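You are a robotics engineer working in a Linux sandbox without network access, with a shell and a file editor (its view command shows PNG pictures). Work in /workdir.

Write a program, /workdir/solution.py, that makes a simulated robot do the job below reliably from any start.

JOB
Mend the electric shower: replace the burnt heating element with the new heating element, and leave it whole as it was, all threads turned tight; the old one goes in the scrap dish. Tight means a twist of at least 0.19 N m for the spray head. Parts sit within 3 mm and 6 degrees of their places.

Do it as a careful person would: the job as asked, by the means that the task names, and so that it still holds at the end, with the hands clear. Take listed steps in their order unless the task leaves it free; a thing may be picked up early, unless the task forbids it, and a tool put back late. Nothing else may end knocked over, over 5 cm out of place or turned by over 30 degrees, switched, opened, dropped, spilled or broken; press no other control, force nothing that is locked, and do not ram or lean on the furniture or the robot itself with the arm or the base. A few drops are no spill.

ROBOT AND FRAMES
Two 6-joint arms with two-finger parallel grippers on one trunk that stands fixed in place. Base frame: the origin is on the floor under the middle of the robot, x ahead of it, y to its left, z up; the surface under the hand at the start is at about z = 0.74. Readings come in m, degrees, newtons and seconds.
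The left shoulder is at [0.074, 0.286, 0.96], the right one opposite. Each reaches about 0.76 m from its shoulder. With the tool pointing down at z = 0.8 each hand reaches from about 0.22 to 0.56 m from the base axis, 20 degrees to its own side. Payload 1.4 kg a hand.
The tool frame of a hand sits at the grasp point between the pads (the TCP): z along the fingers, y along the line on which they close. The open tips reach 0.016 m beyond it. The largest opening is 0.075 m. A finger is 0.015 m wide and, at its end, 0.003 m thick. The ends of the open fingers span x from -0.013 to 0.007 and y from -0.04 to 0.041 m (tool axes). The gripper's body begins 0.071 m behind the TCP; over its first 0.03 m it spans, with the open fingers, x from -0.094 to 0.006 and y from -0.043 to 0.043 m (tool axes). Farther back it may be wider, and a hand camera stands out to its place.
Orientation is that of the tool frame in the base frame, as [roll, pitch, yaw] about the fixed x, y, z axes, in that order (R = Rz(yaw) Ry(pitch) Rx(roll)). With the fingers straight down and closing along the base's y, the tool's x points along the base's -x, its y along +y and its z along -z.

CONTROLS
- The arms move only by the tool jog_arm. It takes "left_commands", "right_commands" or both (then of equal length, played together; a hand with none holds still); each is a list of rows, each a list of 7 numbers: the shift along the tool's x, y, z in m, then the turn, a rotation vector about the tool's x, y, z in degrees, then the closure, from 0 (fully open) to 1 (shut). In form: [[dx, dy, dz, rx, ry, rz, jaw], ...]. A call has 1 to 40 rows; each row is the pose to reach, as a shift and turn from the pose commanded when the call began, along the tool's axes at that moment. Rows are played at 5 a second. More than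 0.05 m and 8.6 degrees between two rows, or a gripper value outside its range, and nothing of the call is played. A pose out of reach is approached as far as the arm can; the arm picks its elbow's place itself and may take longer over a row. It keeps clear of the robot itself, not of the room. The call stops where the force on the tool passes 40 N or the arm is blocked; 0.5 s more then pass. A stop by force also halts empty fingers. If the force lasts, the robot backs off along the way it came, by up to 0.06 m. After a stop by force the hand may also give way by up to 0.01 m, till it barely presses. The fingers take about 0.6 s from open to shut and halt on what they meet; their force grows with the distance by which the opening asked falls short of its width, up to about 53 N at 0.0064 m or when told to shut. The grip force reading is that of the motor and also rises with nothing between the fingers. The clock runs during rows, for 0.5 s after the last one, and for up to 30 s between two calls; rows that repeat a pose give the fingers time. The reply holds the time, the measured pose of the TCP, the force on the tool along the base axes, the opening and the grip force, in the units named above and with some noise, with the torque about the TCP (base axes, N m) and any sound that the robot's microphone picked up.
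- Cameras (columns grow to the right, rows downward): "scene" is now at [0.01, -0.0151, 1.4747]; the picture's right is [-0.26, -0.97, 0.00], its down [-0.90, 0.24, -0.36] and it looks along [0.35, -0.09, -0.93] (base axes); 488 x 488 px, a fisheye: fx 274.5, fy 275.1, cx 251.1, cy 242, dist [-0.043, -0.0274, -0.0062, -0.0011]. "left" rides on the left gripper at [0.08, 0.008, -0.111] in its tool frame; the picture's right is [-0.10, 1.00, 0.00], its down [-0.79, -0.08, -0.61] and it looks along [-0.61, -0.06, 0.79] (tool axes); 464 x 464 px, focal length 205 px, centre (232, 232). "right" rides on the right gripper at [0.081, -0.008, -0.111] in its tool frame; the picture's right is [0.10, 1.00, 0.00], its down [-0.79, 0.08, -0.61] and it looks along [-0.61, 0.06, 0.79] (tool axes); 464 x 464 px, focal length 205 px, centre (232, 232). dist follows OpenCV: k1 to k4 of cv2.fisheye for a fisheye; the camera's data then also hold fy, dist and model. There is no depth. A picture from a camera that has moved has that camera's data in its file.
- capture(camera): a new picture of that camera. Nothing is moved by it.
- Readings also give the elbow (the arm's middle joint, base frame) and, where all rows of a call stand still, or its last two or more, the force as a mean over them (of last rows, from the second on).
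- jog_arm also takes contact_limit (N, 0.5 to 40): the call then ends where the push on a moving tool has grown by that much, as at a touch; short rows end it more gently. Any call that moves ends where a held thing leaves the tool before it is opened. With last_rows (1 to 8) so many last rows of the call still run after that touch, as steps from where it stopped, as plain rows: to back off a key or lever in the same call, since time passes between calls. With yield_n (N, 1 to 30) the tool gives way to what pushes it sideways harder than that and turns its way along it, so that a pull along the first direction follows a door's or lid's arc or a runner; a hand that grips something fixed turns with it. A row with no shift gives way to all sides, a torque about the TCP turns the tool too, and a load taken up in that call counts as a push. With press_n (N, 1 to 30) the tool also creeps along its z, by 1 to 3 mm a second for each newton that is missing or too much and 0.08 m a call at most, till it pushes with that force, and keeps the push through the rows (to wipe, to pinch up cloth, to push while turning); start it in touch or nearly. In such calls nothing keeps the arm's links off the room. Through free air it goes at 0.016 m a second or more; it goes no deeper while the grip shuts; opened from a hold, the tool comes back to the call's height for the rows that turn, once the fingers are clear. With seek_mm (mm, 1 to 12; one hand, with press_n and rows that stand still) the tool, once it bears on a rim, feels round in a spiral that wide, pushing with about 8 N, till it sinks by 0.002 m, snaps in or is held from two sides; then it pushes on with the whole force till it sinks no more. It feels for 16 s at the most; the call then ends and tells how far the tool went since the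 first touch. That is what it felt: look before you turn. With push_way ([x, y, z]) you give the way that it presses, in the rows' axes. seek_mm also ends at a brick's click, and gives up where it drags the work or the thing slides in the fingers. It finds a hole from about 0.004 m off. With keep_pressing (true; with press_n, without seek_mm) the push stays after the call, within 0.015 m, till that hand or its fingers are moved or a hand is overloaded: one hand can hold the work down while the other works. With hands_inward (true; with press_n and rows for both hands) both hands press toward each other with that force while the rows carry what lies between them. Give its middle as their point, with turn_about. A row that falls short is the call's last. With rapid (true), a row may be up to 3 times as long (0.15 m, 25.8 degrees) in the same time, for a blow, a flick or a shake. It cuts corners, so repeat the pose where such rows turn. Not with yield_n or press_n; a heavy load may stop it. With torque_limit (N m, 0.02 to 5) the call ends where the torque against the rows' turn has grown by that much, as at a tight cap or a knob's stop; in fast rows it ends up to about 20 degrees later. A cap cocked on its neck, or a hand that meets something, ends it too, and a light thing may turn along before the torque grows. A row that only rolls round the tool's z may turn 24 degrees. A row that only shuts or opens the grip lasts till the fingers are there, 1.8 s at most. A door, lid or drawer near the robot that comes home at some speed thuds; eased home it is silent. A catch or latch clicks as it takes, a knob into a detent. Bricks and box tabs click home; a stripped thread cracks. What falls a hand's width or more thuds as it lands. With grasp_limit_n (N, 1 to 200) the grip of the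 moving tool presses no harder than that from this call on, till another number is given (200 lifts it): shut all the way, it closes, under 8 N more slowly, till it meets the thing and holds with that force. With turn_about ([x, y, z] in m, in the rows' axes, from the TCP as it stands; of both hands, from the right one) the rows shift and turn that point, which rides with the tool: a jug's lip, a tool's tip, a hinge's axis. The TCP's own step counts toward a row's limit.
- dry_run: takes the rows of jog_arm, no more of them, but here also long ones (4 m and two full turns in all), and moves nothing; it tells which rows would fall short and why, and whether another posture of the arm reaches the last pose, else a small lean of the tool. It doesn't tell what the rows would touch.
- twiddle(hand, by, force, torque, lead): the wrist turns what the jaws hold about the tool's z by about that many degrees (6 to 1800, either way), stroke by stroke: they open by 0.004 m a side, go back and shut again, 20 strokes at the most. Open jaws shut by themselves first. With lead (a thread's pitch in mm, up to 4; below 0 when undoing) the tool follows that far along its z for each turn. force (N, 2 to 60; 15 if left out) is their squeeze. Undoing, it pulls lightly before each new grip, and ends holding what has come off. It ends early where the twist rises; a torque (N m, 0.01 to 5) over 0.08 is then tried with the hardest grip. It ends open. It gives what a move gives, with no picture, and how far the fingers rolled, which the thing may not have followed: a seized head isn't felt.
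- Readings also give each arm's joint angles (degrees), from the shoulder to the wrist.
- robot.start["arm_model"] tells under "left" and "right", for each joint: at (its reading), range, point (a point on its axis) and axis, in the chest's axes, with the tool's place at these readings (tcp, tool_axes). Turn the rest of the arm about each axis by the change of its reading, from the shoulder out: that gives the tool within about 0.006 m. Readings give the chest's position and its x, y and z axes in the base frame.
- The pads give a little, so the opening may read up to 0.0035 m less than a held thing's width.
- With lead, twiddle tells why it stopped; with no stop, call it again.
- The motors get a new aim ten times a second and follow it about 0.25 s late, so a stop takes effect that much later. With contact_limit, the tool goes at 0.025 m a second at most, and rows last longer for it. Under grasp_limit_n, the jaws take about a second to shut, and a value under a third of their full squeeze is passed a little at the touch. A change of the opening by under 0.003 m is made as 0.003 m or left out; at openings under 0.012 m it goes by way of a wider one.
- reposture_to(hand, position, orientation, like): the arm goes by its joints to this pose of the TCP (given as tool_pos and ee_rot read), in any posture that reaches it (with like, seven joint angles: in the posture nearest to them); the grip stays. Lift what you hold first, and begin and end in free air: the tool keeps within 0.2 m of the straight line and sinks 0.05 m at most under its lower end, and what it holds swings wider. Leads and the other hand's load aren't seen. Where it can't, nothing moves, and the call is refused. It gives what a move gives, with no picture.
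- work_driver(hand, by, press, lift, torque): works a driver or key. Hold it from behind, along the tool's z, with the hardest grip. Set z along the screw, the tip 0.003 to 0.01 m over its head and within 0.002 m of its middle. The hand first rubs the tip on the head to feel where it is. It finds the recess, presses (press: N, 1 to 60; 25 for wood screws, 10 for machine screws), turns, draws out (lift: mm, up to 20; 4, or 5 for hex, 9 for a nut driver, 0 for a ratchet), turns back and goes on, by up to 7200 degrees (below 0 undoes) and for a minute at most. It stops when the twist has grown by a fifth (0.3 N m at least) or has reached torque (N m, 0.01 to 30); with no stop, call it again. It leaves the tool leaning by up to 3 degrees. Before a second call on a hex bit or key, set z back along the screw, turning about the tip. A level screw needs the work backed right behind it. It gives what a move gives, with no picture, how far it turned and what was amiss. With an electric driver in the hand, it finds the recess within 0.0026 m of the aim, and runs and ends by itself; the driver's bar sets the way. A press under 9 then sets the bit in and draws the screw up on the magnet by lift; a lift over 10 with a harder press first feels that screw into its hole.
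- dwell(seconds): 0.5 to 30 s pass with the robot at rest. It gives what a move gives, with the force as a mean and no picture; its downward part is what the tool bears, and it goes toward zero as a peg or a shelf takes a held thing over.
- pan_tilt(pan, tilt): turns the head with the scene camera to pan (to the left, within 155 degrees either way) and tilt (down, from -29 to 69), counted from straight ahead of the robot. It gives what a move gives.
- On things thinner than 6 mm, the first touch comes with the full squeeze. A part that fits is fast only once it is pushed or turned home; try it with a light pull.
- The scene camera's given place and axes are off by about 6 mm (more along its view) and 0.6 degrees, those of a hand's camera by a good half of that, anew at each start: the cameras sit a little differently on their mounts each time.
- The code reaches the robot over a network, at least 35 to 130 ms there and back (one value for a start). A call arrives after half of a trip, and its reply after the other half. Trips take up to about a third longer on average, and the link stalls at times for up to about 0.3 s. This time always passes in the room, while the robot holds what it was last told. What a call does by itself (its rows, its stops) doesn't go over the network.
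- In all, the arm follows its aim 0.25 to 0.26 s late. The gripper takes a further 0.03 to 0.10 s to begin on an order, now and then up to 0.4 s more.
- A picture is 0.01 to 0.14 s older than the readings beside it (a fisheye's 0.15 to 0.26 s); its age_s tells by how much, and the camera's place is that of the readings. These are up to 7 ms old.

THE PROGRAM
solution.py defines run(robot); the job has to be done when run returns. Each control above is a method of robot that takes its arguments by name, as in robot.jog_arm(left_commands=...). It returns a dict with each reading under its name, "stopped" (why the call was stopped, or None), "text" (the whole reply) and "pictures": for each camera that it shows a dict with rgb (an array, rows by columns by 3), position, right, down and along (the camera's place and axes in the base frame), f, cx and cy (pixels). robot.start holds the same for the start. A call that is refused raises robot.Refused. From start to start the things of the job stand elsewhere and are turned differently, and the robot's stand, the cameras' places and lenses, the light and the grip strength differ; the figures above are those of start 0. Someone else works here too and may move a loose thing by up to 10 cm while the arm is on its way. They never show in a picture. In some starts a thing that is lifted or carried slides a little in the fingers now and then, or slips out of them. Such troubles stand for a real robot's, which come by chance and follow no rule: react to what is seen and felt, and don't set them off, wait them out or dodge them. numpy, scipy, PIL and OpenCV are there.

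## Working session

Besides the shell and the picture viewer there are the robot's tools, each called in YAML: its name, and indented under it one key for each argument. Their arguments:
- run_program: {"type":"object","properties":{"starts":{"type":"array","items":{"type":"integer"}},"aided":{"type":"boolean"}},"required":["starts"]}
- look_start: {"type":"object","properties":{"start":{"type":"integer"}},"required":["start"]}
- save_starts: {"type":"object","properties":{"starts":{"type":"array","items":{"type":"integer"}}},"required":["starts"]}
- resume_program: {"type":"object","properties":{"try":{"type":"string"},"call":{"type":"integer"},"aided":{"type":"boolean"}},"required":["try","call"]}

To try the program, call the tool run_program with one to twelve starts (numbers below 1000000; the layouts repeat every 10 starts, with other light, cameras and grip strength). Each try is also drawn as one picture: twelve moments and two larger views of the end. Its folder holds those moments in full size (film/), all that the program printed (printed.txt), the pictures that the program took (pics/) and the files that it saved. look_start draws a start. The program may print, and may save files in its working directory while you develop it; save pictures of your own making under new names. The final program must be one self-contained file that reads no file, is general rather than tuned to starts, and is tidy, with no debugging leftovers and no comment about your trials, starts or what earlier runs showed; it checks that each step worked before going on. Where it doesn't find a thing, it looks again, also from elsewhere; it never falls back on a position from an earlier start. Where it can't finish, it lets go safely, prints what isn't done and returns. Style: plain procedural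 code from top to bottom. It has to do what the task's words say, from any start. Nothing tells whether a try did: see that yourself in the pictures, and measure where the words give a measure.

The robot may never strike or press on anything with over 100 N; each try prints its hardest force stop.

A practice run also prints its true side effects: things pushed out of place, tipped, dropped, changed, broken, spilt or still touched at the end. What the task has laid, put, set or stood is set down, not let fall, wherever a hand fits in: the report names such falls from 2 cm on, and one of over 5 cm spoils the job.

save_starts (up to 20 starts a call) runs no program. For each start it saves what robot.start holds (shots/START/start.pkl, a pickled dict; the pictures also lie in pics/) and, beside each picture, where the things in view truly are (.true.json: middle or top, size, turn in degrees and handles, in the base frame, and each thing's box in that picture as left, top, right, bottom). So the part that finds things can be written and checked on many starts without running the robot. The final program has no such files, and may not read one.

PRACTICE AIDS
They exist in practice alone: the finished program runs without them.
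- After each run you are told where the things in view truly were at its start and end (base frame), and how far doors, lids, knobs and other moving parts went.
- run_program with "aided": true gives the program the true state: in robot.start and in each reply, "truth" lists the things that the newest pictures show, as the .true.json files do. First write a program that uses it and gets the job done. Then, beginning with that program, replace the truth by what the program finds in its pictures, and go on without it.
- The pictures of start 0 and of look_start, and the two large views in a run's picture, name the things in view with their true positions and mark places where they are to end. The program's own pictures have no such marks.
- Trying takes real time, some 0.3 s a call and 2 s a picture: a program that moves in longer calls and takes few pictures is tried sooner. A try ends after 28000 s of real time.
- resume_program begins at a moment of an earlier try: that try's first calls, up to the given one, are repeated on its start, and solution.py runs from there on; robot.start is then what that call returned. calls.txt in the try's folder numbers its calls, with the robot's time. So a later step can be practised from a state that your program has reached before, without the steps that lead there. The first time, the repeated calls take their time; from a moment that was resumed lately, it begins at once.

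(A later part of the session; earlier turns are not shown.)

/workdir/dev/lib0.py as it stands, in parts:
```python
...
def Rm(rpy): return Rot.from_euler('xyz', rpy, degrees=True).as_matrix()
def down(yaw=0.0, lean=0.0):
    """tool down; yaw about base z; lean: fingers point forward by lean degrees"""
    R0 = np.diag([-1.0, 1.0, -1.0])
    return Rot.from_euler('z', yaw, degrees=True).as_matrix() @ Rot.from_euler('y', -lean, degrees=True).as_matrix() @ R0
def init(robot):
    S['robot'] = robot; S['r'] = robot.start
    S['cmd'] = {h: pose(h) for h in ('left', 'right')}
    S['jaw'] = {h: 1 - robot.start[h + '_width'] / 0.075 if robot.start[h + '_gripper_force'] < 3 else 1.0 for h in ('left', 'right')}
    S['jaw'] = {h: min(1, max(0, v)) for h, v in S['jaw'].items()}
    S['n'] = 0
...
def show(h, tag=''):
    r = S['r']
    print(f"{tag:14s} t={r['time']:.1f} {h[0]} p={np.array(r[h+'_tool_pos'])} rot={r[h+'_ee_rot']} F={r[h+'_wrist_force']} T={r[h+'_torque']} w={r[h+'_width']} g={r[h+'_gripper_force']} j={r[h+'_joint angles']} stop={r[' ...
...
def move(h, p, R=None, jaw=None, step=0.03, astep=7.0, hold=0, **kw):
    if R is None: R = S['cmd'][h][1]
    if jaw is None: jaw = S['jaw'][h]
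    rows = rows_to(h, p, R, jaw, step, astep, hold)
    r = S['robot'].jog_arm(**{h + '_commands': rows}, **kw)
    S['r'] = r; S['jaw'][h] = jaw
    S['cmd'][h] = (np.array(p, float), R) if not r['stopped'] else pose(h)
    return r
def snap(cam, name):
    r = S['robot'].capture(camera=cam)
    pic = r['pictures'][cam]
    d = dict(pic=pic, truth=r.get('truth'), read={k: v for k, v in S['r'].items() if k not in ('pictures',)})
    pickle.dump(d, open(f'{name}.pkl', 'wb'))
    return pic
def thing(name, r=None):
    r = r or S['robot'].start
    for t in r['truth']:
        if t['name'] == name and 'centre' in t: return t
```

run_program:
  starts: [0]
  aided: true

```text
start 0: the program ran to its end; ended at 21 s after 22 calls; force stops 0; side effects: none; picture: runs/003_start0/film.png
truly, at the start (base frame, m): electric shower middle [0.537, -0.132, 0.77], turned -80.0 degrees; new heating element middle [0.512, -0.335, 0.771], turned -67.0 degrees; spray head middle [0.54, -0.15, 0.822], turned -80.0 degrees; scrap dish top [0.483, 0.173, 0.744], turned -76.0 degrees; card holder middle [0.512, -0.335, 0.747], turned -67.0 degrees; scrap dish middle [0.483, 0.173, 0.752], turned -76.0 degrees
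truly, at the end (base frame, m): electric shower middle [0.537, -0.132, 0.77], turned -80.0 degrees; new heating element middle [0.512, -0.335, 0.771], turned -67.0 degrees; spray head middle [0.54, -0.15, 0.822], turned -80.0 degrees; scrap dish top [0.483, 0.173, 0.744], turned -76.0 degrees; card holder middle [0.512, -0.335, 0.747], turned -67.0 degrees; scrap dish middle [0.483, 0.173, 0.752], turned -76.0 degrees; kitchen light switch middle [0.85, -0.419, 0.9], slid to -0.0 (shut 0.0, open 0.004); leaflet middle [0.805, -0.071, 0.873], turned -96.0 degrees
truly, parts that move: kitchen light switch slides from 0 (shut) to 4 (open) mm: -0 at the start, -0 to -0 on the way, -0 at the end
pped', 'text', 'taken', 'truth', 'pictures'])
               t=4.1 l p=[0.2519 0.3015 0.9705] rot=[179.5, 0.3, -179.8] F=[1.2, -0.7, 0.3] T=[0.05, -0.02, 0.01] w=0.075 g=0.0 j=[0.0, -8.1, 0.0, 114.2, 73.6, 90.5, 0.2] stop=None
[0.52, -0.13, 1.0] t=5.9 r p=[ 0.5184 -0.1308  0.9991] rot=[179.7, 59.6, 179.6] F=[-2.0, -1.8, -0.7] T=[0.05, -0.05, -0.01] w=0.075 g=0.0 j=[26.7, 10.9, 0.0, 106.0, 6.4, 112.8, 14.5] stop=None
[0.6, -0.06, 0.98] t=7.4 r p=[ 0.5982 -0.061   0.982 ] rot=[180.0, 69.9, 179.8] F=[-1.1, 0.1, 0.6] T=[-0.01, 0.1, 0.04] w=0.075 g=0.0 j=[31.1, 30.9, 0.0, 90.6, -8.3, 119.1, 11.8] stop=None
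[0.6, -0.2, 0.98] t=9.0 r p=[ 0.5996 -0.1995  0.9788] rot=[-179.6, 69.6, 180.0] F=[3.0, 0.3, 0.0] T=[-0.02, 0.05, -0.03] w=0.075 g=0.1 j=[14.3, 20.5, 0.0, 107.3, -16.8, 103.8, 5.1] stop=None
[0.62, -0.13, 0.92] t=10.5 r p=[ 0.6173 -0.1326  0.9214] rot=[-179.1, 69.8, -179.1] F=[-1.3, -2.0, 1.4] T=[-0.01, 0.04, 0.01] w=0.075 g=0.0 j=[22.0, 33.5, 0.0, 102.0, -23.9, 110.6, 7.6] stop=None
[0.62, -0.04, 0.92] t=11.8 r p=[ 0.6193 -0.0426  0.923 ] rot=[-180.0, 70.4, -179.9] F=[-3.3, -1.9, 0.7] T=[0.05, -0.01, 0.04] w=0.075 g=0.1 j=[31.7, 41.4, 0.0, 88.0, -16.7, 119.6, 11.7] stop=None
[0.5, -0.15, 0.9] t=15.3 r p=[ 0.5006 -0.152   0.9   ] rot=[-180.0, 20.8, 179.9] F=[-4.2, -1.6, -1.1] T=[-0.04, -0.08, -0.02] w=0.075 g=0.0 j=[19.3, 35.3, 0.0, 76.3, 48.6, 96.8, 18.3] stop=None
[0.5, -0.335, 0.83] t=17.4 r p=[ 0.4994 -0.3374  0.8314] rot=[-179.6, 10.5, 179.7] F=[1.1, 0.4, 0.6] T=[-0.02, 0.0, -0.08] w=0.075 g=0.0 j=[-4.6, 43.0, 0.0, 78.5, 47.9, 89.6, -4.2] stop=None
[0.47, -0.335, 0.8] t=19.1 r p=[ 0.469  -0.3352  0.7976] rot=[-179.6, 39.6, -179.8] F=[1.3, 0.4, 0.1] T=[0.03, 0.04, 0.01] w=0.075 g=0.1 j=[-5.8, 23.8, 0.0, 129.0, -12.3, 86.6, -4.6] stop=None
time: 20.4
left_tool_pos: [0.2519, 0.3014, 0.9704]
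left_ee_rot: [179.4, 0.2, -179.8]
left_wrist_force: [0.7, -0.5, -0.1]
left_torque: [0.04, -0.02, 0.01]
left_width: 0.075
left_gripper_force: 0.1
left_joint angles: [0.1, -8.1, 0.0, 114.2, 73.6, 90.6, 0.3]
left_elbow: [0.043, 0.3, 1.221]
right_tool_pos: [0.4689, -0.3352, 0.7975]
right_ee_rot: [-179.7, 39.5, -179.8]
right_wrist_force: [1.4, 0.5, -1.4]
right_torque: [0.01, 0.01, -0.01]
right_width: 0.075
right_gripper_force: 0.0
right_joint angles: [-5.8, 23.8, 0.0, 129.0, -12.2, 86.5, -4.6]
right_elbow: [0.1861, -0.313, 1.2018]
chest position: [0.0001, 0.0001, 0.96]
chest axes: [[1.0, 0.0, 0.0], [0.0, 1.0, 0.0], [0.0, 0.0, 1.0]]
head pan, tilt: [-10.1, 60.1] dict_keys([])
```

```bash
cd /workdir/runs/003_start0; ls -R . | head -60; head -c 5000 printed.txt; cat calls.txt | head
```

```text
.:
b0.pkl
b1.pkl
b2.pkl
b3.pkl
b4.pkl
c0.pkl
c1.pkl
c2.pkl
calls.txt
film
film.png
pics
printed.txt
s0.pkl
solution.py

./film:
00_0s.png
01_0s.png
02_6s.png
03_6s.png
04_12s.png
05_12s.png
06_17s.png
07_17s.png
08_21s.png
09_21s.png
10_21s.png
11_21s.png

./pics:
000_left.json
000_left.png
000_right.json
000_right.png
000_scene.json
000_scene.png
002_right.json
002_right.png
006_right.json
006_right.png
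008_right.json
008_right.png
010_right.json
010_right.png
012_right.json
012_right.png
015_right.json
015_right.png
018_right.json
018_right.png
021_right.json
021_right.png
023_right.json
023_right.png
025_scene.json
025_scene.png
[{'name': 'electric shower', 'centre': [0.537, -0.132, 0.77], 'size': [0.194, 0.112, 0.06], 'yaw': -80.0, 'tilt': 0, 'foot_top_z': [0.74, 0.8]}, {'name': 'new heating element', 'centre': [0.512, -0.335, 0.771], 'size': [0.025, 0.025, 0.049], 'yaw': -67.0, 'tilt': 0, 'foot_top_z': [0.747, 0.796]}, {'name': 'spray head', 'centre': [0.54, -0.15, 0.822], 'size': [0.116, 0.116, 0.072], 'yaw': -80.0, 'tilt': 0, 'foot_top_z': [0.786, 0.858]}, {'name': 'scrap dish', 'top': [0.483, 0.173, 0.744], 'size': [0.12, 0.09], 'yaw': -76.0}, {'name': 'card holder', 'centre': [0.512, -0.335, 0.747], 'size': [0.08, 0.07, 0.014], 'yaw': -67.0, 'tilt': 0, 'foot_top_z': [0.74, 0.754]}, {'name': 'scrap dish', 'centre': [0.483, 0.173, 0.752], 'size': [0.13, 0.1, 0.025], 'yaw': -76.0, 'tilt': 0, 'foot_top_z': [0.74, 0.765]}]
time: 1.8
left_tool_pos: [0.2639, 0.0654, 0.9703]
left_ee_rot: [179.2, -0.4, 179.7]
left_wrist_force: [0.1, 0.3, -0.5]
left_torque: [0.01, 0.01, 0.0]
left_width: 0.075
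left_gripper_force: 0.1
left_joint angles: [43.6, 16.0, 0.0, 88.5, 76.4, 90.3, 43.4]
left_elbow: [0.1271, 0.236, 1.2139]
right_tool_pos: [0.3799, -0.1989, 0.9483]
right_ee_rot: [-179.9, 39.6, -179.8]
right_wrist_force: [3.5, 0.6, 2.2]
right_torque: [-0.01, 0.12, -0.03]
right_width: 0.075
right_gripper_force: 0.0
right_joint angles: [22.2, -9.4, 0.0, 126.2, 25.7, 103.9, 17.3]
right_elbow: [0.0389, -0.3091, 1.2198]
right joints allow a turn about the tool's z of: [100.0, -140.0]
chest position: [0.0001, 0.0001, 0.96]
chest axes: [[1.0, 0.0, 0.0], [0.0, 1.0, 0.0], [0.0, 0.0, 1.0]]
head pan, tilt: [-15.0, 68.8]
dict_keys(['stopped', 'text', 'time', 'left_tool_pos', 'left_ee_rot', 'left_wrist_force', 'left_torque', 'left_width', 'left_gripper_force', 'left_joint angles', 'left_elbow', 'right_tool_pos', 'right_ee_rot', 'right_wrist_force', 'right_torque', 'right_width', 'right_gripper_force', 'right_joint angles', 'right_elbow', "right joints allow a turn about the tool's z of", 'chest position', 'chest axes', 'head pan, tilt', 'truth', 'pictures'])
dict_keys([])
taken
dict_keys(['stopped', 'text', 'taken', 'truth', 'pictures'])
               t=4.1 l p=[0.2519 0.3015 0.9705] rot=[179.5, 0.3, -179.8] F=[1.2, -0.7, 0.3] T=[0.05, -0.02, 0.01] w=0.075 g=0.0 j=[0.0, -8.1, 0.0, 114.2, 73.6, 90.5, 0.2] stop=None
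[0.52, -0.13, 1.0] t=5.9 r p=[ 0.5184 -0.1308  0.9991] rot=[179.7, 59.6, 179.6] F=[-2.0, -1.8, -0.7] T=[0.05, -0.05, -0.01] w=0.075 g=0.0 j=[26.7, 10.9, 0.0, 106.0, 6.4, 112.8, 14.5] stop=None
[0.6, -0.06, 0.98] t=7.4 r p=[ 0.5982 -0.061   0.982 ] rot=[180.0, 69.9, 179.8] F=[-1.1, 0.1, 0.6] T=[-0.01, 0.1, 0.04] w=0.075 g=0.0 j=[31.1, 30.9, 0.0, 90.6, -8.3, 119.1, 11.8] stop=None
[0.6, -0.2, 0.98] t=9.0 r p=[ 0.5996 -0.1995  0.9788] rot=[-179.6, 69.6, 180.0] F=[3.0, 0.3, 0.0] T=[-0.02, 0.05, -0.03] w=0.075 g=0.1 j=[14.3, 20.5, 0.0, 107.3, -16.8, 103.8, 5.1] stop=None
[0.62, -0.13, 0.92] t=10.5 r p=[ 0.6173 -0.1326  0.9214] rot=[-179.1, 69.8, -179.1] F=[-1.3, -2.0, 1.4] T=[-0.01, 0.04, 0.01] w=0.075 g=0.0 j=[22.0, 33.5, 0.0, 102.0, -23.9, 110.6, 7.6] stop=None
[0.62, -0.04, 0.92] t=11.8 r p=[ 0.6193 -0.0426  0.923 ] rot=[-180.0, 70.4, -179.9] F=[-3.3, -1.9, 0.7] T=[0.05, -0.01, 0.04] w=0.075 g=0.1 j=[31.7, 41.4, 0.0, 88.0, -16.7, 119.6, 11.7] stop=None
[0.5, -0.15, 0.9] t=15.3 r p=[ 0.5006 -0.152   0.9   ] rot=[-180.0, 20.8, 179.9] F=[-4.2, -1.6, -1.1] T=[-0.04, -0.08, -0.02] w=0.075 g=0.0 j=[19.3, 35.3, 0.0, 76.3, 48.6, 96.8, 18.3] stop=None
[0.5, -0.335, 0.83] t=17.4 r p=[ 0.4994 -0.3374  0.8314] rot=[-179.6, 10.5, 179.7] F=[1.1, 0.4, 0.6] T=[-0.02, 0.0, -0.08] w=0.075 g=0.0 j=[-4.6, 43.0, 0.0, 78.5, 47.9, 89.6, -4.2] stop=None
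[0.47, -0.335, 0.8] t=19.1 r p=[ 0.469  -0.3352  0.7976] rot=[-179.6, 39.6, -179.8] F=[1.3, 0.4, 0.1] T=[0.03, 0.04, 0.01] w=0.075 g=0.1 j=[-5.8, 23.8, 0.0, 129.0, -12.3, 86.6, -4.6] stop=None
time: 20.4
left_tool_pos: [0.2519, 0.3014, 0.9704]
left_ee_rot: [179.4, 0.2, -179.8]
left_wrist_force: [0.7, -0.5, -0.1]
left_torque: [0.04, -0.02, 0.01]
left_width: 0.075
left_gripper_force: 0.1
left_joint angles: [0.1, -8.1, 0.0, 114.2, 73.6, 90.6, 0.3]
left_elbow: [0.043, 0.3, 1.221]
right_tool_pos: [0.4689, -0.3352, 0.7975]
right_ee_rot: [-179.7, 39.5, -179.8]
right_wrist_force: [1.4, 0.5, -1.4]
right_torque: [0.01, 0.01, -0.01]
right_width: 0.075
right_gripper_force: 0.0
right_joint angles: [-5.8, 23.8, 0.0, 129.0, -12.2, 86.5, -4.6]
right_elbow: [0.1861, -0.313, 1.2018]
chest position: [0.0001, 0.0001, 0.96]
chest axes: [[1.0, 0.0, 0.0], [0.0, 1.0, 0.0], [0.0, 0.0, 1.0]]
head pan, tilt: [-10.1, 60.1] dict_keys([])
1 1.8 s jog_arm
2 1.9 s capture
3 4.1 s jog_arm
4 5.9 s jog_arm
5 6.0 s capture
6 7.4 s jog_arm
7 7.4 s capture
8 9.0 s jog_arm
9 9.1 s capture
10 10.5 s jog_arm
```

View /workdir/runs/003_start0/film.png

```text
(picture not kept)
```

```bash
cd /workdir; cat > dev/mont.py <<'EOF'
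import sys,cv2,pickle,numpy as np
# usage: mont.py out scale cols rot files...
out,sc,cols,rot=sys.argv[1],float(sys.argv[2]),int(sys.argv[3]),int(sys.argv[4])
ims=[]
for f in sys.argv[5:]:
    crop=None
    if '@' in f:
        f,c=f.split('@'); crop=[int(x) for x in c.split(',')]
    im=pickle.load(open(f,'rb'))['pic']['rgb'][:,:,::-1] if f.endswith('pkl') else cv2.imread(f)
    if crop: im=im[crop[1]:crop[3],crop[0]:crop[2]]
    if rot: im=im[::-1,::-1]
    im=cv2.resize(np.ascontiguousarray(im),None,fx=sc,fy=sc,interpolation=cv2.INTER_CUBIC)
    cv2.putText(im,f.split('/')[-1],(4,16),0,0.5,(0,255,255),1)
    ims.append(im)
h=max(i.shape[0] for i in ims);w=max(i.shape[1] for i in ims)
ims=[cv2.copyMakeBorder(i,0,h-i.shape[0],0,w-i.shape[1],0) for i in ims]
while len(ims)%cols: ims.append(ims[0]*0)
cv2.imwrite(out,np.vstack([np.hstack(ims[i:i+cols]) for i in range(0,len(ims),cols)]))
EOF
R=runs/003_start0; python3 dev/mont.py tmp/m.png 1.3 3 1 $R/b[0-4].pkl $R/c[0-2].pkl $R/s0.pkl
```

```text
(no output)
```

View /workdir/tmp/m.png

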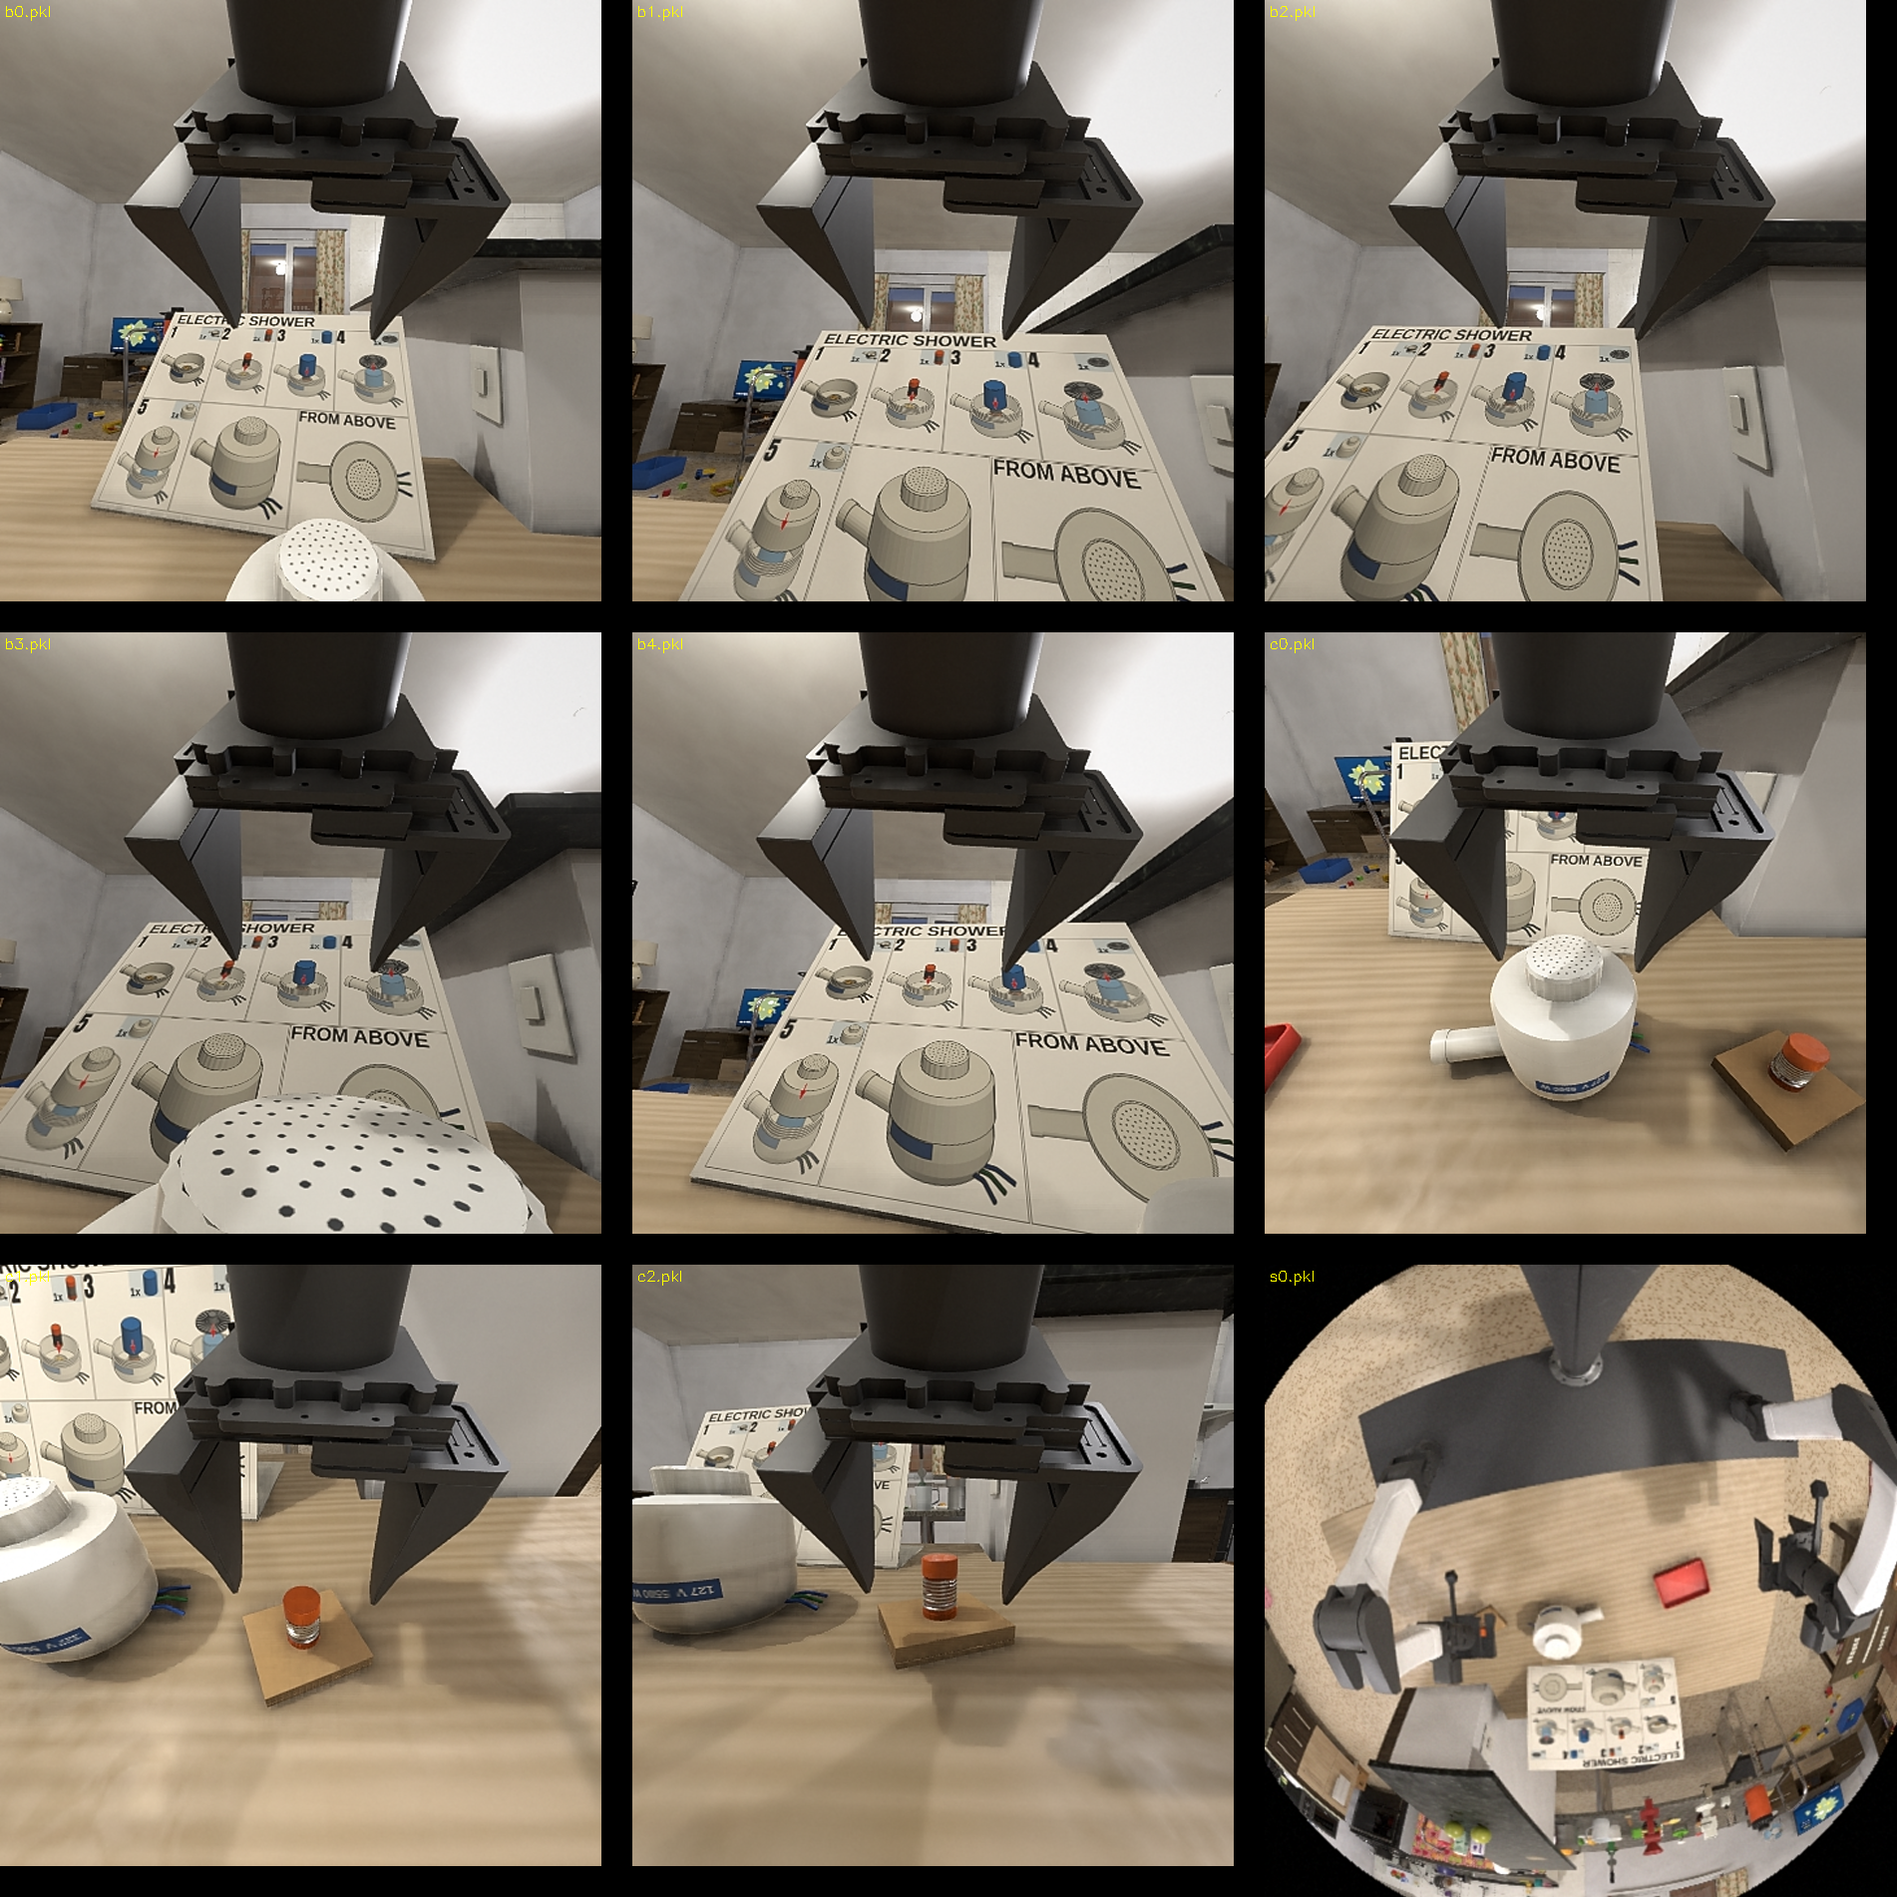

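```bash
cd /workdir; R=runs/003_start0; python3 dev/mont.py tmp/m.png 6 1 1 $R/b1.pkl@60,110,360,215 $R/c1.pkl@270,310,464,464
```

```text
(no output)
```

View /workdir/tmp/m.png

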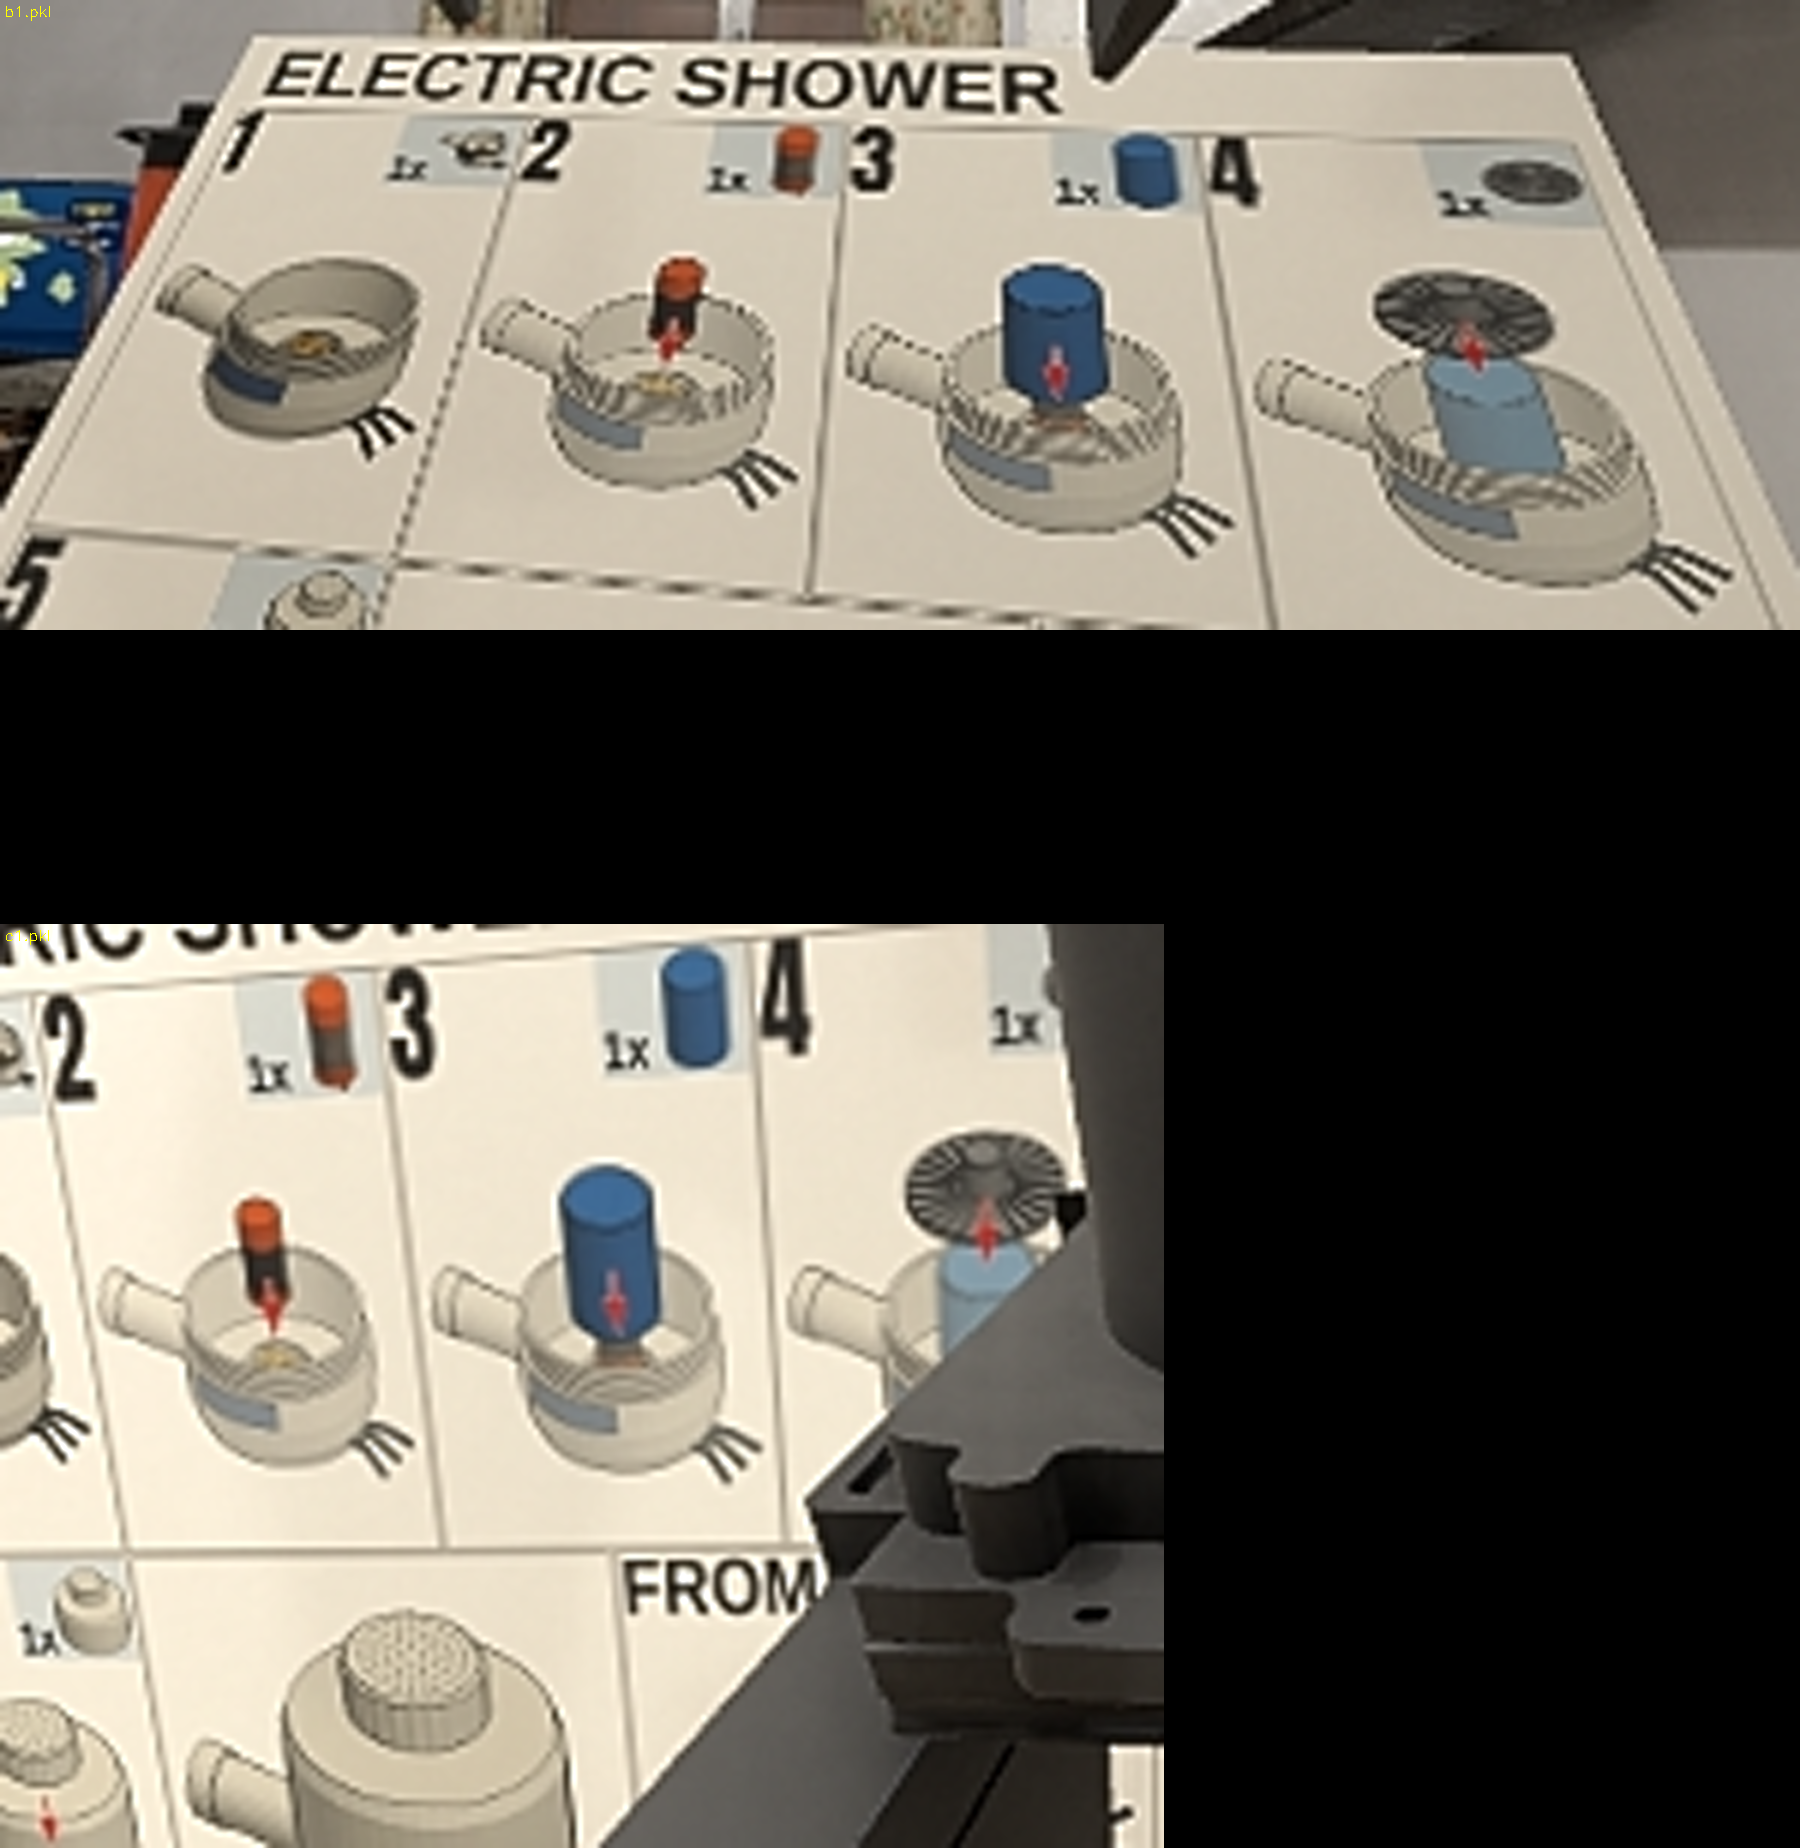

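```bash
cd /workdir/dev; cat > kin.py <<'EOF'
import numpy as np
from scipy.spatial.transform import Rotation as Rot
from scipy.optimize import least_squares
def rodr(axis, a):
    x, y, z = axis; K = np.array([[0, -z, y], [z, 0, -x], [-y, x, 0]])
    return np.eye(3) + np.sin(a) * K + (1 - np.cos(a)) * K @ K
def fk(m, q, chest=np.array([0, 0, 0.96])):
    R = np.eye(3); t = np.zeros(3)
    for i in range(7):
        ax = np.array(m['axis'][i]); n = np.linalg.norm(ax)
        if n < 0.5: continue
        Ri = rodr(ax / n, np.radians(q[i] - m['at'][i])); p = np.array(m['point'][i])
        t = t + R @ (p - Ri @ p); R = R @ Ri
    return chest + t + R @ np.array(m['tcp']), R @ np.array(m['tool_axes']).T
IDX = [0, 1, 3, 4, 5, 6]
def ik(m, p, R, q0=None):
    q = np.array(m['at'] if q0 is None else q0, float)
    lo = np.array(m['range'])[IDX, 0]; hi = np.array(m['range'])[IDX, 1]
    def f(x):
        q[IDX] = x; pp, RR = fk(m, q)
        return np.r_[(pp - p) * 1000, Rot.from_matrix(RR @ R.T).as_rotvec() * 200]
    s = least_squares(f, np.clip(q[IDX], lo + .01, hi - .01), bounds=(lo, hi))
    q[IDX] = s.x
    return q, np.linalg.norm(s.fun)
EOF
cat > t1.py <<'EOF'
import pickle
from kin import *
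from lib0 import down,Rm
for s in (0,5,6):
    d=pickle.load(open(f'../shots/{s}/start.pkl','rb'))
    m=d['arm_model']['right']
    print(fk(m,m['at'])[0], d['right_tool_pos'])
d=pickle.load(open(f'../shots/0/start.pkl','rb'))
m=d['arm_model']['right']
for f in ['b0','b3','c1','c2']:
    r=pickle.load(open(f'../runs/003_start0/{f}.pkl','rb'))['read']
    p,R=fk(m,r['right_joint angles']); print(p-r['right_tool_pos'], np.degrees(Rot.from_matrix(R@Rm(r['right_ee_rot']).T).as_rotvec()))
for xy in [(0.54,-0.15),(0.487,-0.117),(0.502,0.03),(0.42,-0.08)]:
    print(xy)
    for z in (0.8,0.85,0.93):
        for lean in (0,15):
            print(z,lean,[ (yaw, int(ik(m,np.array([*xy,z]),down(yaw,lean))[0][3]), int(ik(m,np.array([*xy,z]),down(yaw,lean))[1])) for yaw in (-90,-60,-30,0,30,60,90,120)])
EOF
python3 t1.py
```

```text
[ 0.3197 -0.2319  0.9706] [0.3196, -0.2319, 0.9706]
[ 0.309  -0.246   1.0216] [0.3088, -0.2461, 1.0217]
[ 0.3021 -0.1333  0.9706] [0.302, -0.1333, 0.9706]
[-0.      0.0005  0.0001] [0.0362 0.0036 0.0271]
[0.0001 0.0005 0.0002] [-0.0002 -0.0437  0.0429]
[ 0.0004 -0.0001  0.0005] [ 0.0118 -0.1035 -0.0274]
[ 0.0004 -0.      0.0002] [-0.0028 -0.0234 -0.0387]
(0.54, -0.15)
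0.8 0 [(-90, 57, 0), (-60, 41, 0), (-30, 13, 2), (0, 13, 9), (30, 13, 10), (60, 13, 3), (90, 38, 0), (120, 55, 0)]
0.8 15 [(-90, 45, 0), (-60, 53, 0), (-30, 58, 0), (0, 61, 0), (30, 62, 0), (60, 59, 0), (90, 54, 0), (120, 46, 0)]
0.85 0 [(-90, 50, 0), (-60, 29, 0), (-30, 15, 9), (0, 13, 16), (30, 13, 16), (60, 14, 10), (90, 23, 0), (120, 48, 0)]
0.85 15 [(-90, 34, 0), (-60, 44, 0), (-30, 51, 0), (0, 55, 0), (30, 55, 0), (60, 52, 0), (90, 46, 0), (120, 36, 0)]
0.93 0 [(-90, 35, 6), (-60, 29, 17), (-30, 24, 27), (0, 21, 34), (30, 21, 35), (60, 23, 29), (90, 28, 19), (120, 34, 7)]
0.93 15 [(-90, 37, 19), (-60, 28, 8), (-30, 18, 0), (0, 30, 0), (30, 30, 0), (60, 21, 0), (90, 26, 6), (120, 36, 18)]
(0.487, -0.117)
0.8 0 [(-90, 78, 0), (-60, 68, 0), (-30, 57, 0), (0, 49, 0), (30, 46, 0), (60, 52, 0), (90, 62, 0), (120, 73, 0)]
0.8 15 [(-90, 67, 0), (-60, 72, 0), (-30, 76, 0), (0, 79, 0), (30, 79, 0), (60, 78, 0), (90, 74, 0), (120, 70, 0)]
0.85 0 [(-90, 73, 0), (-60, 62, 0), (-30, 50, 0), (0, 40, 0), (30, 37, 0), (60, 44, 0), (90, 56, 0), (120, 67, 0)]
0.85 15 [(-90, 61, 0), (-60, 66, 0), (-30, 71, 0), (0, 73, 0), (30, 74, 0), (60, 72, 0), (90, 69, 0), (120, 64, 0)]
0.93 0 [(-90, 58, 0), (-60, 44, 0), (-30, 35, 6), (0, 31, 13), (30, 31, 14), (60, 33, 10), (90, 37, 2), (120, 51, 0)]
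0.93 15 [(-90, 49, 6), (-60, 48, 0), (-30, 55, 0), (0, 58, 0), (30, 59, 0), (60, 57, 0), (90, 52, 0), (120, 45, 0)]
(0.502, 0.03)
0.8 0 [(-90, 20, 14), (-60, 13, 11), (-30, 13, 25), (0, 13, 36), (30, 13, 41), (60, 13, 39), (90, 13, 31), (120, 13, 17)]
0.8 15 [(-90, 14, 35), (-60, 13, 15), (-30, 13, 9), (0, 13, 3), (30, 13, 1), (60, 13, 2), (90, 13, 6), (120, 13, 12)]
0.85 0 [(-90, 16, 16), (-60, 13, 17), (-30, 13, 31), (0, 13, 42), (30, 13, 48), (60, 13, 46), (90, 13, 37), (120, 13, 24)]
0.85 15 [(-90, 20, 40), (-60, 13, 22), (-30, 13, 15), (0, 13, 10), (30, 13, 8), (60, 13, 9), (90, 13, 13), (120, 13, 19)]
0.93 0 [(-90, 24, 28), (-60, 19, 34), (-30, 14, 48), (0, 13, 59), (30, 13, 64), (60, 13, 62), (90, 13, 53), (120, 17, 40)]
0.93 15 [(-90, 28, 54), (-60, 21, 39), (-30, 13, 32), (0, 13, 27), (30, 13, 24), (60, 13, 25), (90, 13, 29), (120, 16, 36)]
(0.42, -0.08)
0.8 0 [(-90, 95, 0), (-60, 88, 0), (-30, 80, 0), (0, 73, 0), (30, 71, 0), (60, 73, 0), (90, 79, 0), (120, 87, 0)]
0.8 15 [(-90, 84, 12), (-60, 88, 0), (-30, 91, 0), (0, 94, 0), (30, 95, 0), (60, 94, 0), (90, 92, 0), (120, 88, 0)]
0.85 0 [(-90, 91, 0), (-60, 83, 0), (-30, 75, 0), (0, 68, 0), (30, 65, 0), (60, 67, 0), (90, 74, 0), (120, 82, 0)]
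0.85 15 [(-90, 79, 12), (-60, 83, 0), (-30, 86, 0), (0, 89, 0), (30, 90, 0), (60, 89, 0), (90, 87, 0), (120, 83, 0)]
0.93 0 [(-90, 78, 0), (-60, 70, 0), (-30, 60, 0), (0, 52, 0), (30, 48, 0), (60, 51, 0), (90, 59, 0), (120, 69, 0)]
0.93 15 [(-90, 65, 12), (-60, 69, 0), (-30, 73, 0), (0, 76, 0), (30, 77, 0), (60, 76, 0), (90, 73, 0), (120, 69, 0)]
```

```bash
cd /workdir/dev; cat > e2.py <<'EOF'
def tr(r):
    for t in r.get('truth', []):
        if 'centre' in t and t['name'] not in ('leaflet', 'scrap dish','kitchen light switch'): print('     ', t)
def run(robot):
    init(robot)
    c = np.array(thing('spray head')['centre']); c[2] = 0
    move('left', [0.25, 0.3, 0.97], down(0, 0))
    move('right', c + [-0.06, 0, 0.93], down(0, 0)); show('right'); snap('right', 'a0')
    move('right', c + [-0.01, 0, 0.89], down(0, 0)); show('right'); snap('right', 'a1')
    move('right', c + [0, 0, 0.87], down(-50, 0)); show('right'); snap('right', 'a2')
    move('right', c + [0, 0, 0.857], down(-50, 0)); show('right'); snap('right', 'a3')
    r = move('right', c + [0, 0, 0.857], jaw=1.0); show('right'); snap('right', 'a4')
    for k in range(3):
        r = move('right', c + [0, 0, 0.857], down(-50 + 30 * (k + 1), 0), astep=5); show('right'); snap('right', f'a{5+k}')
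        tr(robot.capture(camera='scene'))
EOF
cat lib0.py e2.py > ../solution.py
```

```text
(no output)
```

run_program:
  starts: [5]
  aided: true

```text
start 5: the program ran to its end; ended at 17 s after 20 calls; force stops 0; side effects: wj spray is still touched; picture: runs/004_start5/film.png
truly, at the start (base frame, m): electric shower middle [0.493, -0.101, 0.77], turned -110.0 degrees; new heating element middle [0.497, -0.357, 0.771], turned -100.0 degrees; spray head middle [0.487, -0.117, 0.822], turned -110.0 degrees; scrap dish top [0.505, 0.119, 0.744], turned -93.0 degrees; scrap dish middle [0.505, 0.119, 0.752], turned -93.0 degrees; card holder middle [0.497, -0.357, 0.747], turned -100.0 degrees
truly, at the end (base frame, m): electric shower middle [0.471, -0.107, 0.77], turned -21.0 degrees; new heating element middle [0.497, -0.357, 0.771], turned -100.0 degrees; spray head middle [0.488, -0.113, 0.822], turned -21.0 degrees; scrap dish top [0.505, 0.119, 0.744], turned -93.0 degrees; scrap dish middle [0.505, 0.119, 0.752], turned -93.0 degrees; card holder middle [0.497, -0.357, 0.747], turned -100.0 degrees; leaflet middle [0.82, -0.176, 0.873], turned -90.0 degrees
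9.9, 0.0, 130.3] F=[0.2, -0.3, 1.1] T=[0.06, -0.11, 0.0] w=0.057 g=59.6 j=[18.3, 52.1, 0.0, 57.2, 70.6, 90.0, 68.0] stop=None
               t=12.8 r p=[ 0.4874 -0.1149  0.8576] rot=[179.5, 0.0, 159.6] F=[-3.5, -1.3, 0.4] T=[0.01, -0.03, -0.03] w=0.057 g=59.8 j=[19.8, 58.4, 0.0, 45.4, 75.9, 89.6, 40.1] stop=None
      {'name': 'electric shower', 'centre': [0.488, -0.099, 0.77], 'size': [0.194, 0.112, 0.06], 'yaw': -81.0, 'tilt': 0, 'foot_top_z': [0.74, 0.8]}
      {'name': 'new heating element', 'centre': [0.497, -0.357, 0.771], 'size': [0.025, 0.025, 0.049], 'yaw': -100.0, 'tilt': 0, 'foot_top_z': [0.747, 0.796]}
      {'name': 'spray head', 'centre': [0.49, -0.117, 0.822], 'size': [0.116, 0.116, 0.072], 'yaw': -81.0, 'tilt': 0, 'foot_top_z': [0.786, 0.859]}
      {'name': 'card holder', 'centre': [0.497, -0.357, 0.747], 'size': [0.08, 0.07, 0.014], 'yaw': -100.0, 'tilt': 0, 'foot_top_z': [0.74, 0.754]}
               t=14.7 r p=[ 0.488  -0.1149  0.8582] rot=[179.3, 0.5, -170.7] F=[4.4, 1.2, 0.0] T=[-0.14, 0.12, -0.04] w=0.057 g=59.8 j=[22.0, 62.9, 0.0, 36.7, 79.9, 89.4, 12.6] stop=None
      {'name': 'electric shower', 'centre': [0.478, -0.1, 0.77], 'size': [0.194, 0.112, 0.06], 'yaw': -51.0, 'tilt': 0, 'foot_top_z': [0.74, 0.8]}
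      {'name': 'new heating element', 'centre': [0.497, -0.357, 0.771], 'size': [0.025, 0.025, 0.049], 'yaw': -100.0, 'tilt': 0, 'foot_top_z': [0.747, 0.796]}
      {'name': 'spray head', 'centre': [0.489, -0.114, 0.822], 'size': [0.116, 0.116, 0.072], 'yaw': -51.0, 'tilt': 0, 'foot_top_z': [0.786, 0.858]}
      {'name': 'card holder', 'centre': [0.497, -0.357, 0.747], 'size': [0.08, 0.07, 0.014], 'yaw': -100.0, 'tilt': 0, 'foot_top_z': [0.74, 0.754]}
               t=16.6 r p=[ 0.4877 -0.1135  0.858 ] rot=[179.3, 0.5, -140.7] F=[3.0, 1.3, 2.2] T=[0.03, 0.09, -0.07] w=0.057 g=59.8 j=[24.6, 63.4, 0.0, 35.7, 80.6, 89.2, -14.7] stop=None
      {'name': 'electric shower', 'centre': [0.471, -0.107, 0.77], 'size': [0.194, 0.112, 0.06], 'yaw': -21.0, 'tilt': 0, 'foot_top_z': [0.74, 0.8]}
      {'name': 'new heating element', 'centre': [0.497, -0.357, 0.771], 'size': [0.025, 0.025, 0.049], 'yaw': -100.0, 'tilt': 0, 'foot_top_z': [0.747, 0.796]}
      {'name': 'spray head', 'centre': [0.488, -0.113, 0.822], 'size': [0.116, 0.116, 0.072], 'yaw': -21.0, 'tilt': 0, 'foot_top_z': [0.786, 0.858]}
      {'name': 'card holder', 'centre': [0.497, -0.357, 0.747], 'size': [0.08, 0.07, 0.014], 'yaw': -100.0, 'tilt': 0, 'foot_top_z': [0.74, 0.754]}
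```

```bash
cd /workdir; R=runs/004_start5; python3 dev/mont.py tmp/m.png 1.3 3 1 $R/a[0-7].pkl; head -5 $R/printed.txt
```

```text
               t=4.5 r p=[ 0.4268 -0.1179  0.9317] rot=[179.6, -0.1, -180.0] F=[-3.6, -1.9, -0.9] T=[0.06, -0.03, 0.03] w=0.075 g=0.1 j=[23.7, 42.2, 0.0, 57.9, 79.9, 89.6, 23.8] stop=None
               t=5.8 r p=[ 0.4769 -0.1151  0.8925] rot=[179.6, 0.2, 179.8] F=[-4.1, -0.9, -1.3] T=[0.01, -0.02, 0.0] w=0.075 g=0.1 j=[21.8, 58.6, 0.0, 37.0, 84.0, 89.7, 21.9] stop=None
               t=8.0 r p=[ 0.4853 -0.1161  0.866 ] rot=[-179.5, -0.3, 130.4] F=[-1.4, -0.1, -0.9] T=[0.0, -0.06, 0.04] w=0.075 g=0.1 j=[18.3, 52.2, 0.0, 55.1, 73.2, 89.9, 67.9] stop=None
               t=9.0 r p=[ 0.4868 -0.1159  0.8574] rot=[-179.9, -0.1, 130.3] F=[-3.6, -0.2, -0.1] T=[0.0, -0.06, 0.07] w=0.075 g=0.1 j=[18.3, 52.2, 0.0, 57.0, 70.8, 89.9, 68.0] stop=None
               t=10.7 r p=[ 0.4871 -0.1158  0.8576] rot=[179.9, 0.0, 130.3] F=[0.2, -0.3, 1.1] T=[0.06, -0.11, 0.0] w=0.057 g=59.6 j=[18.3, 52.1, 0.0, 57.2, 70.6, 90.0, 68.0] stop=None
```

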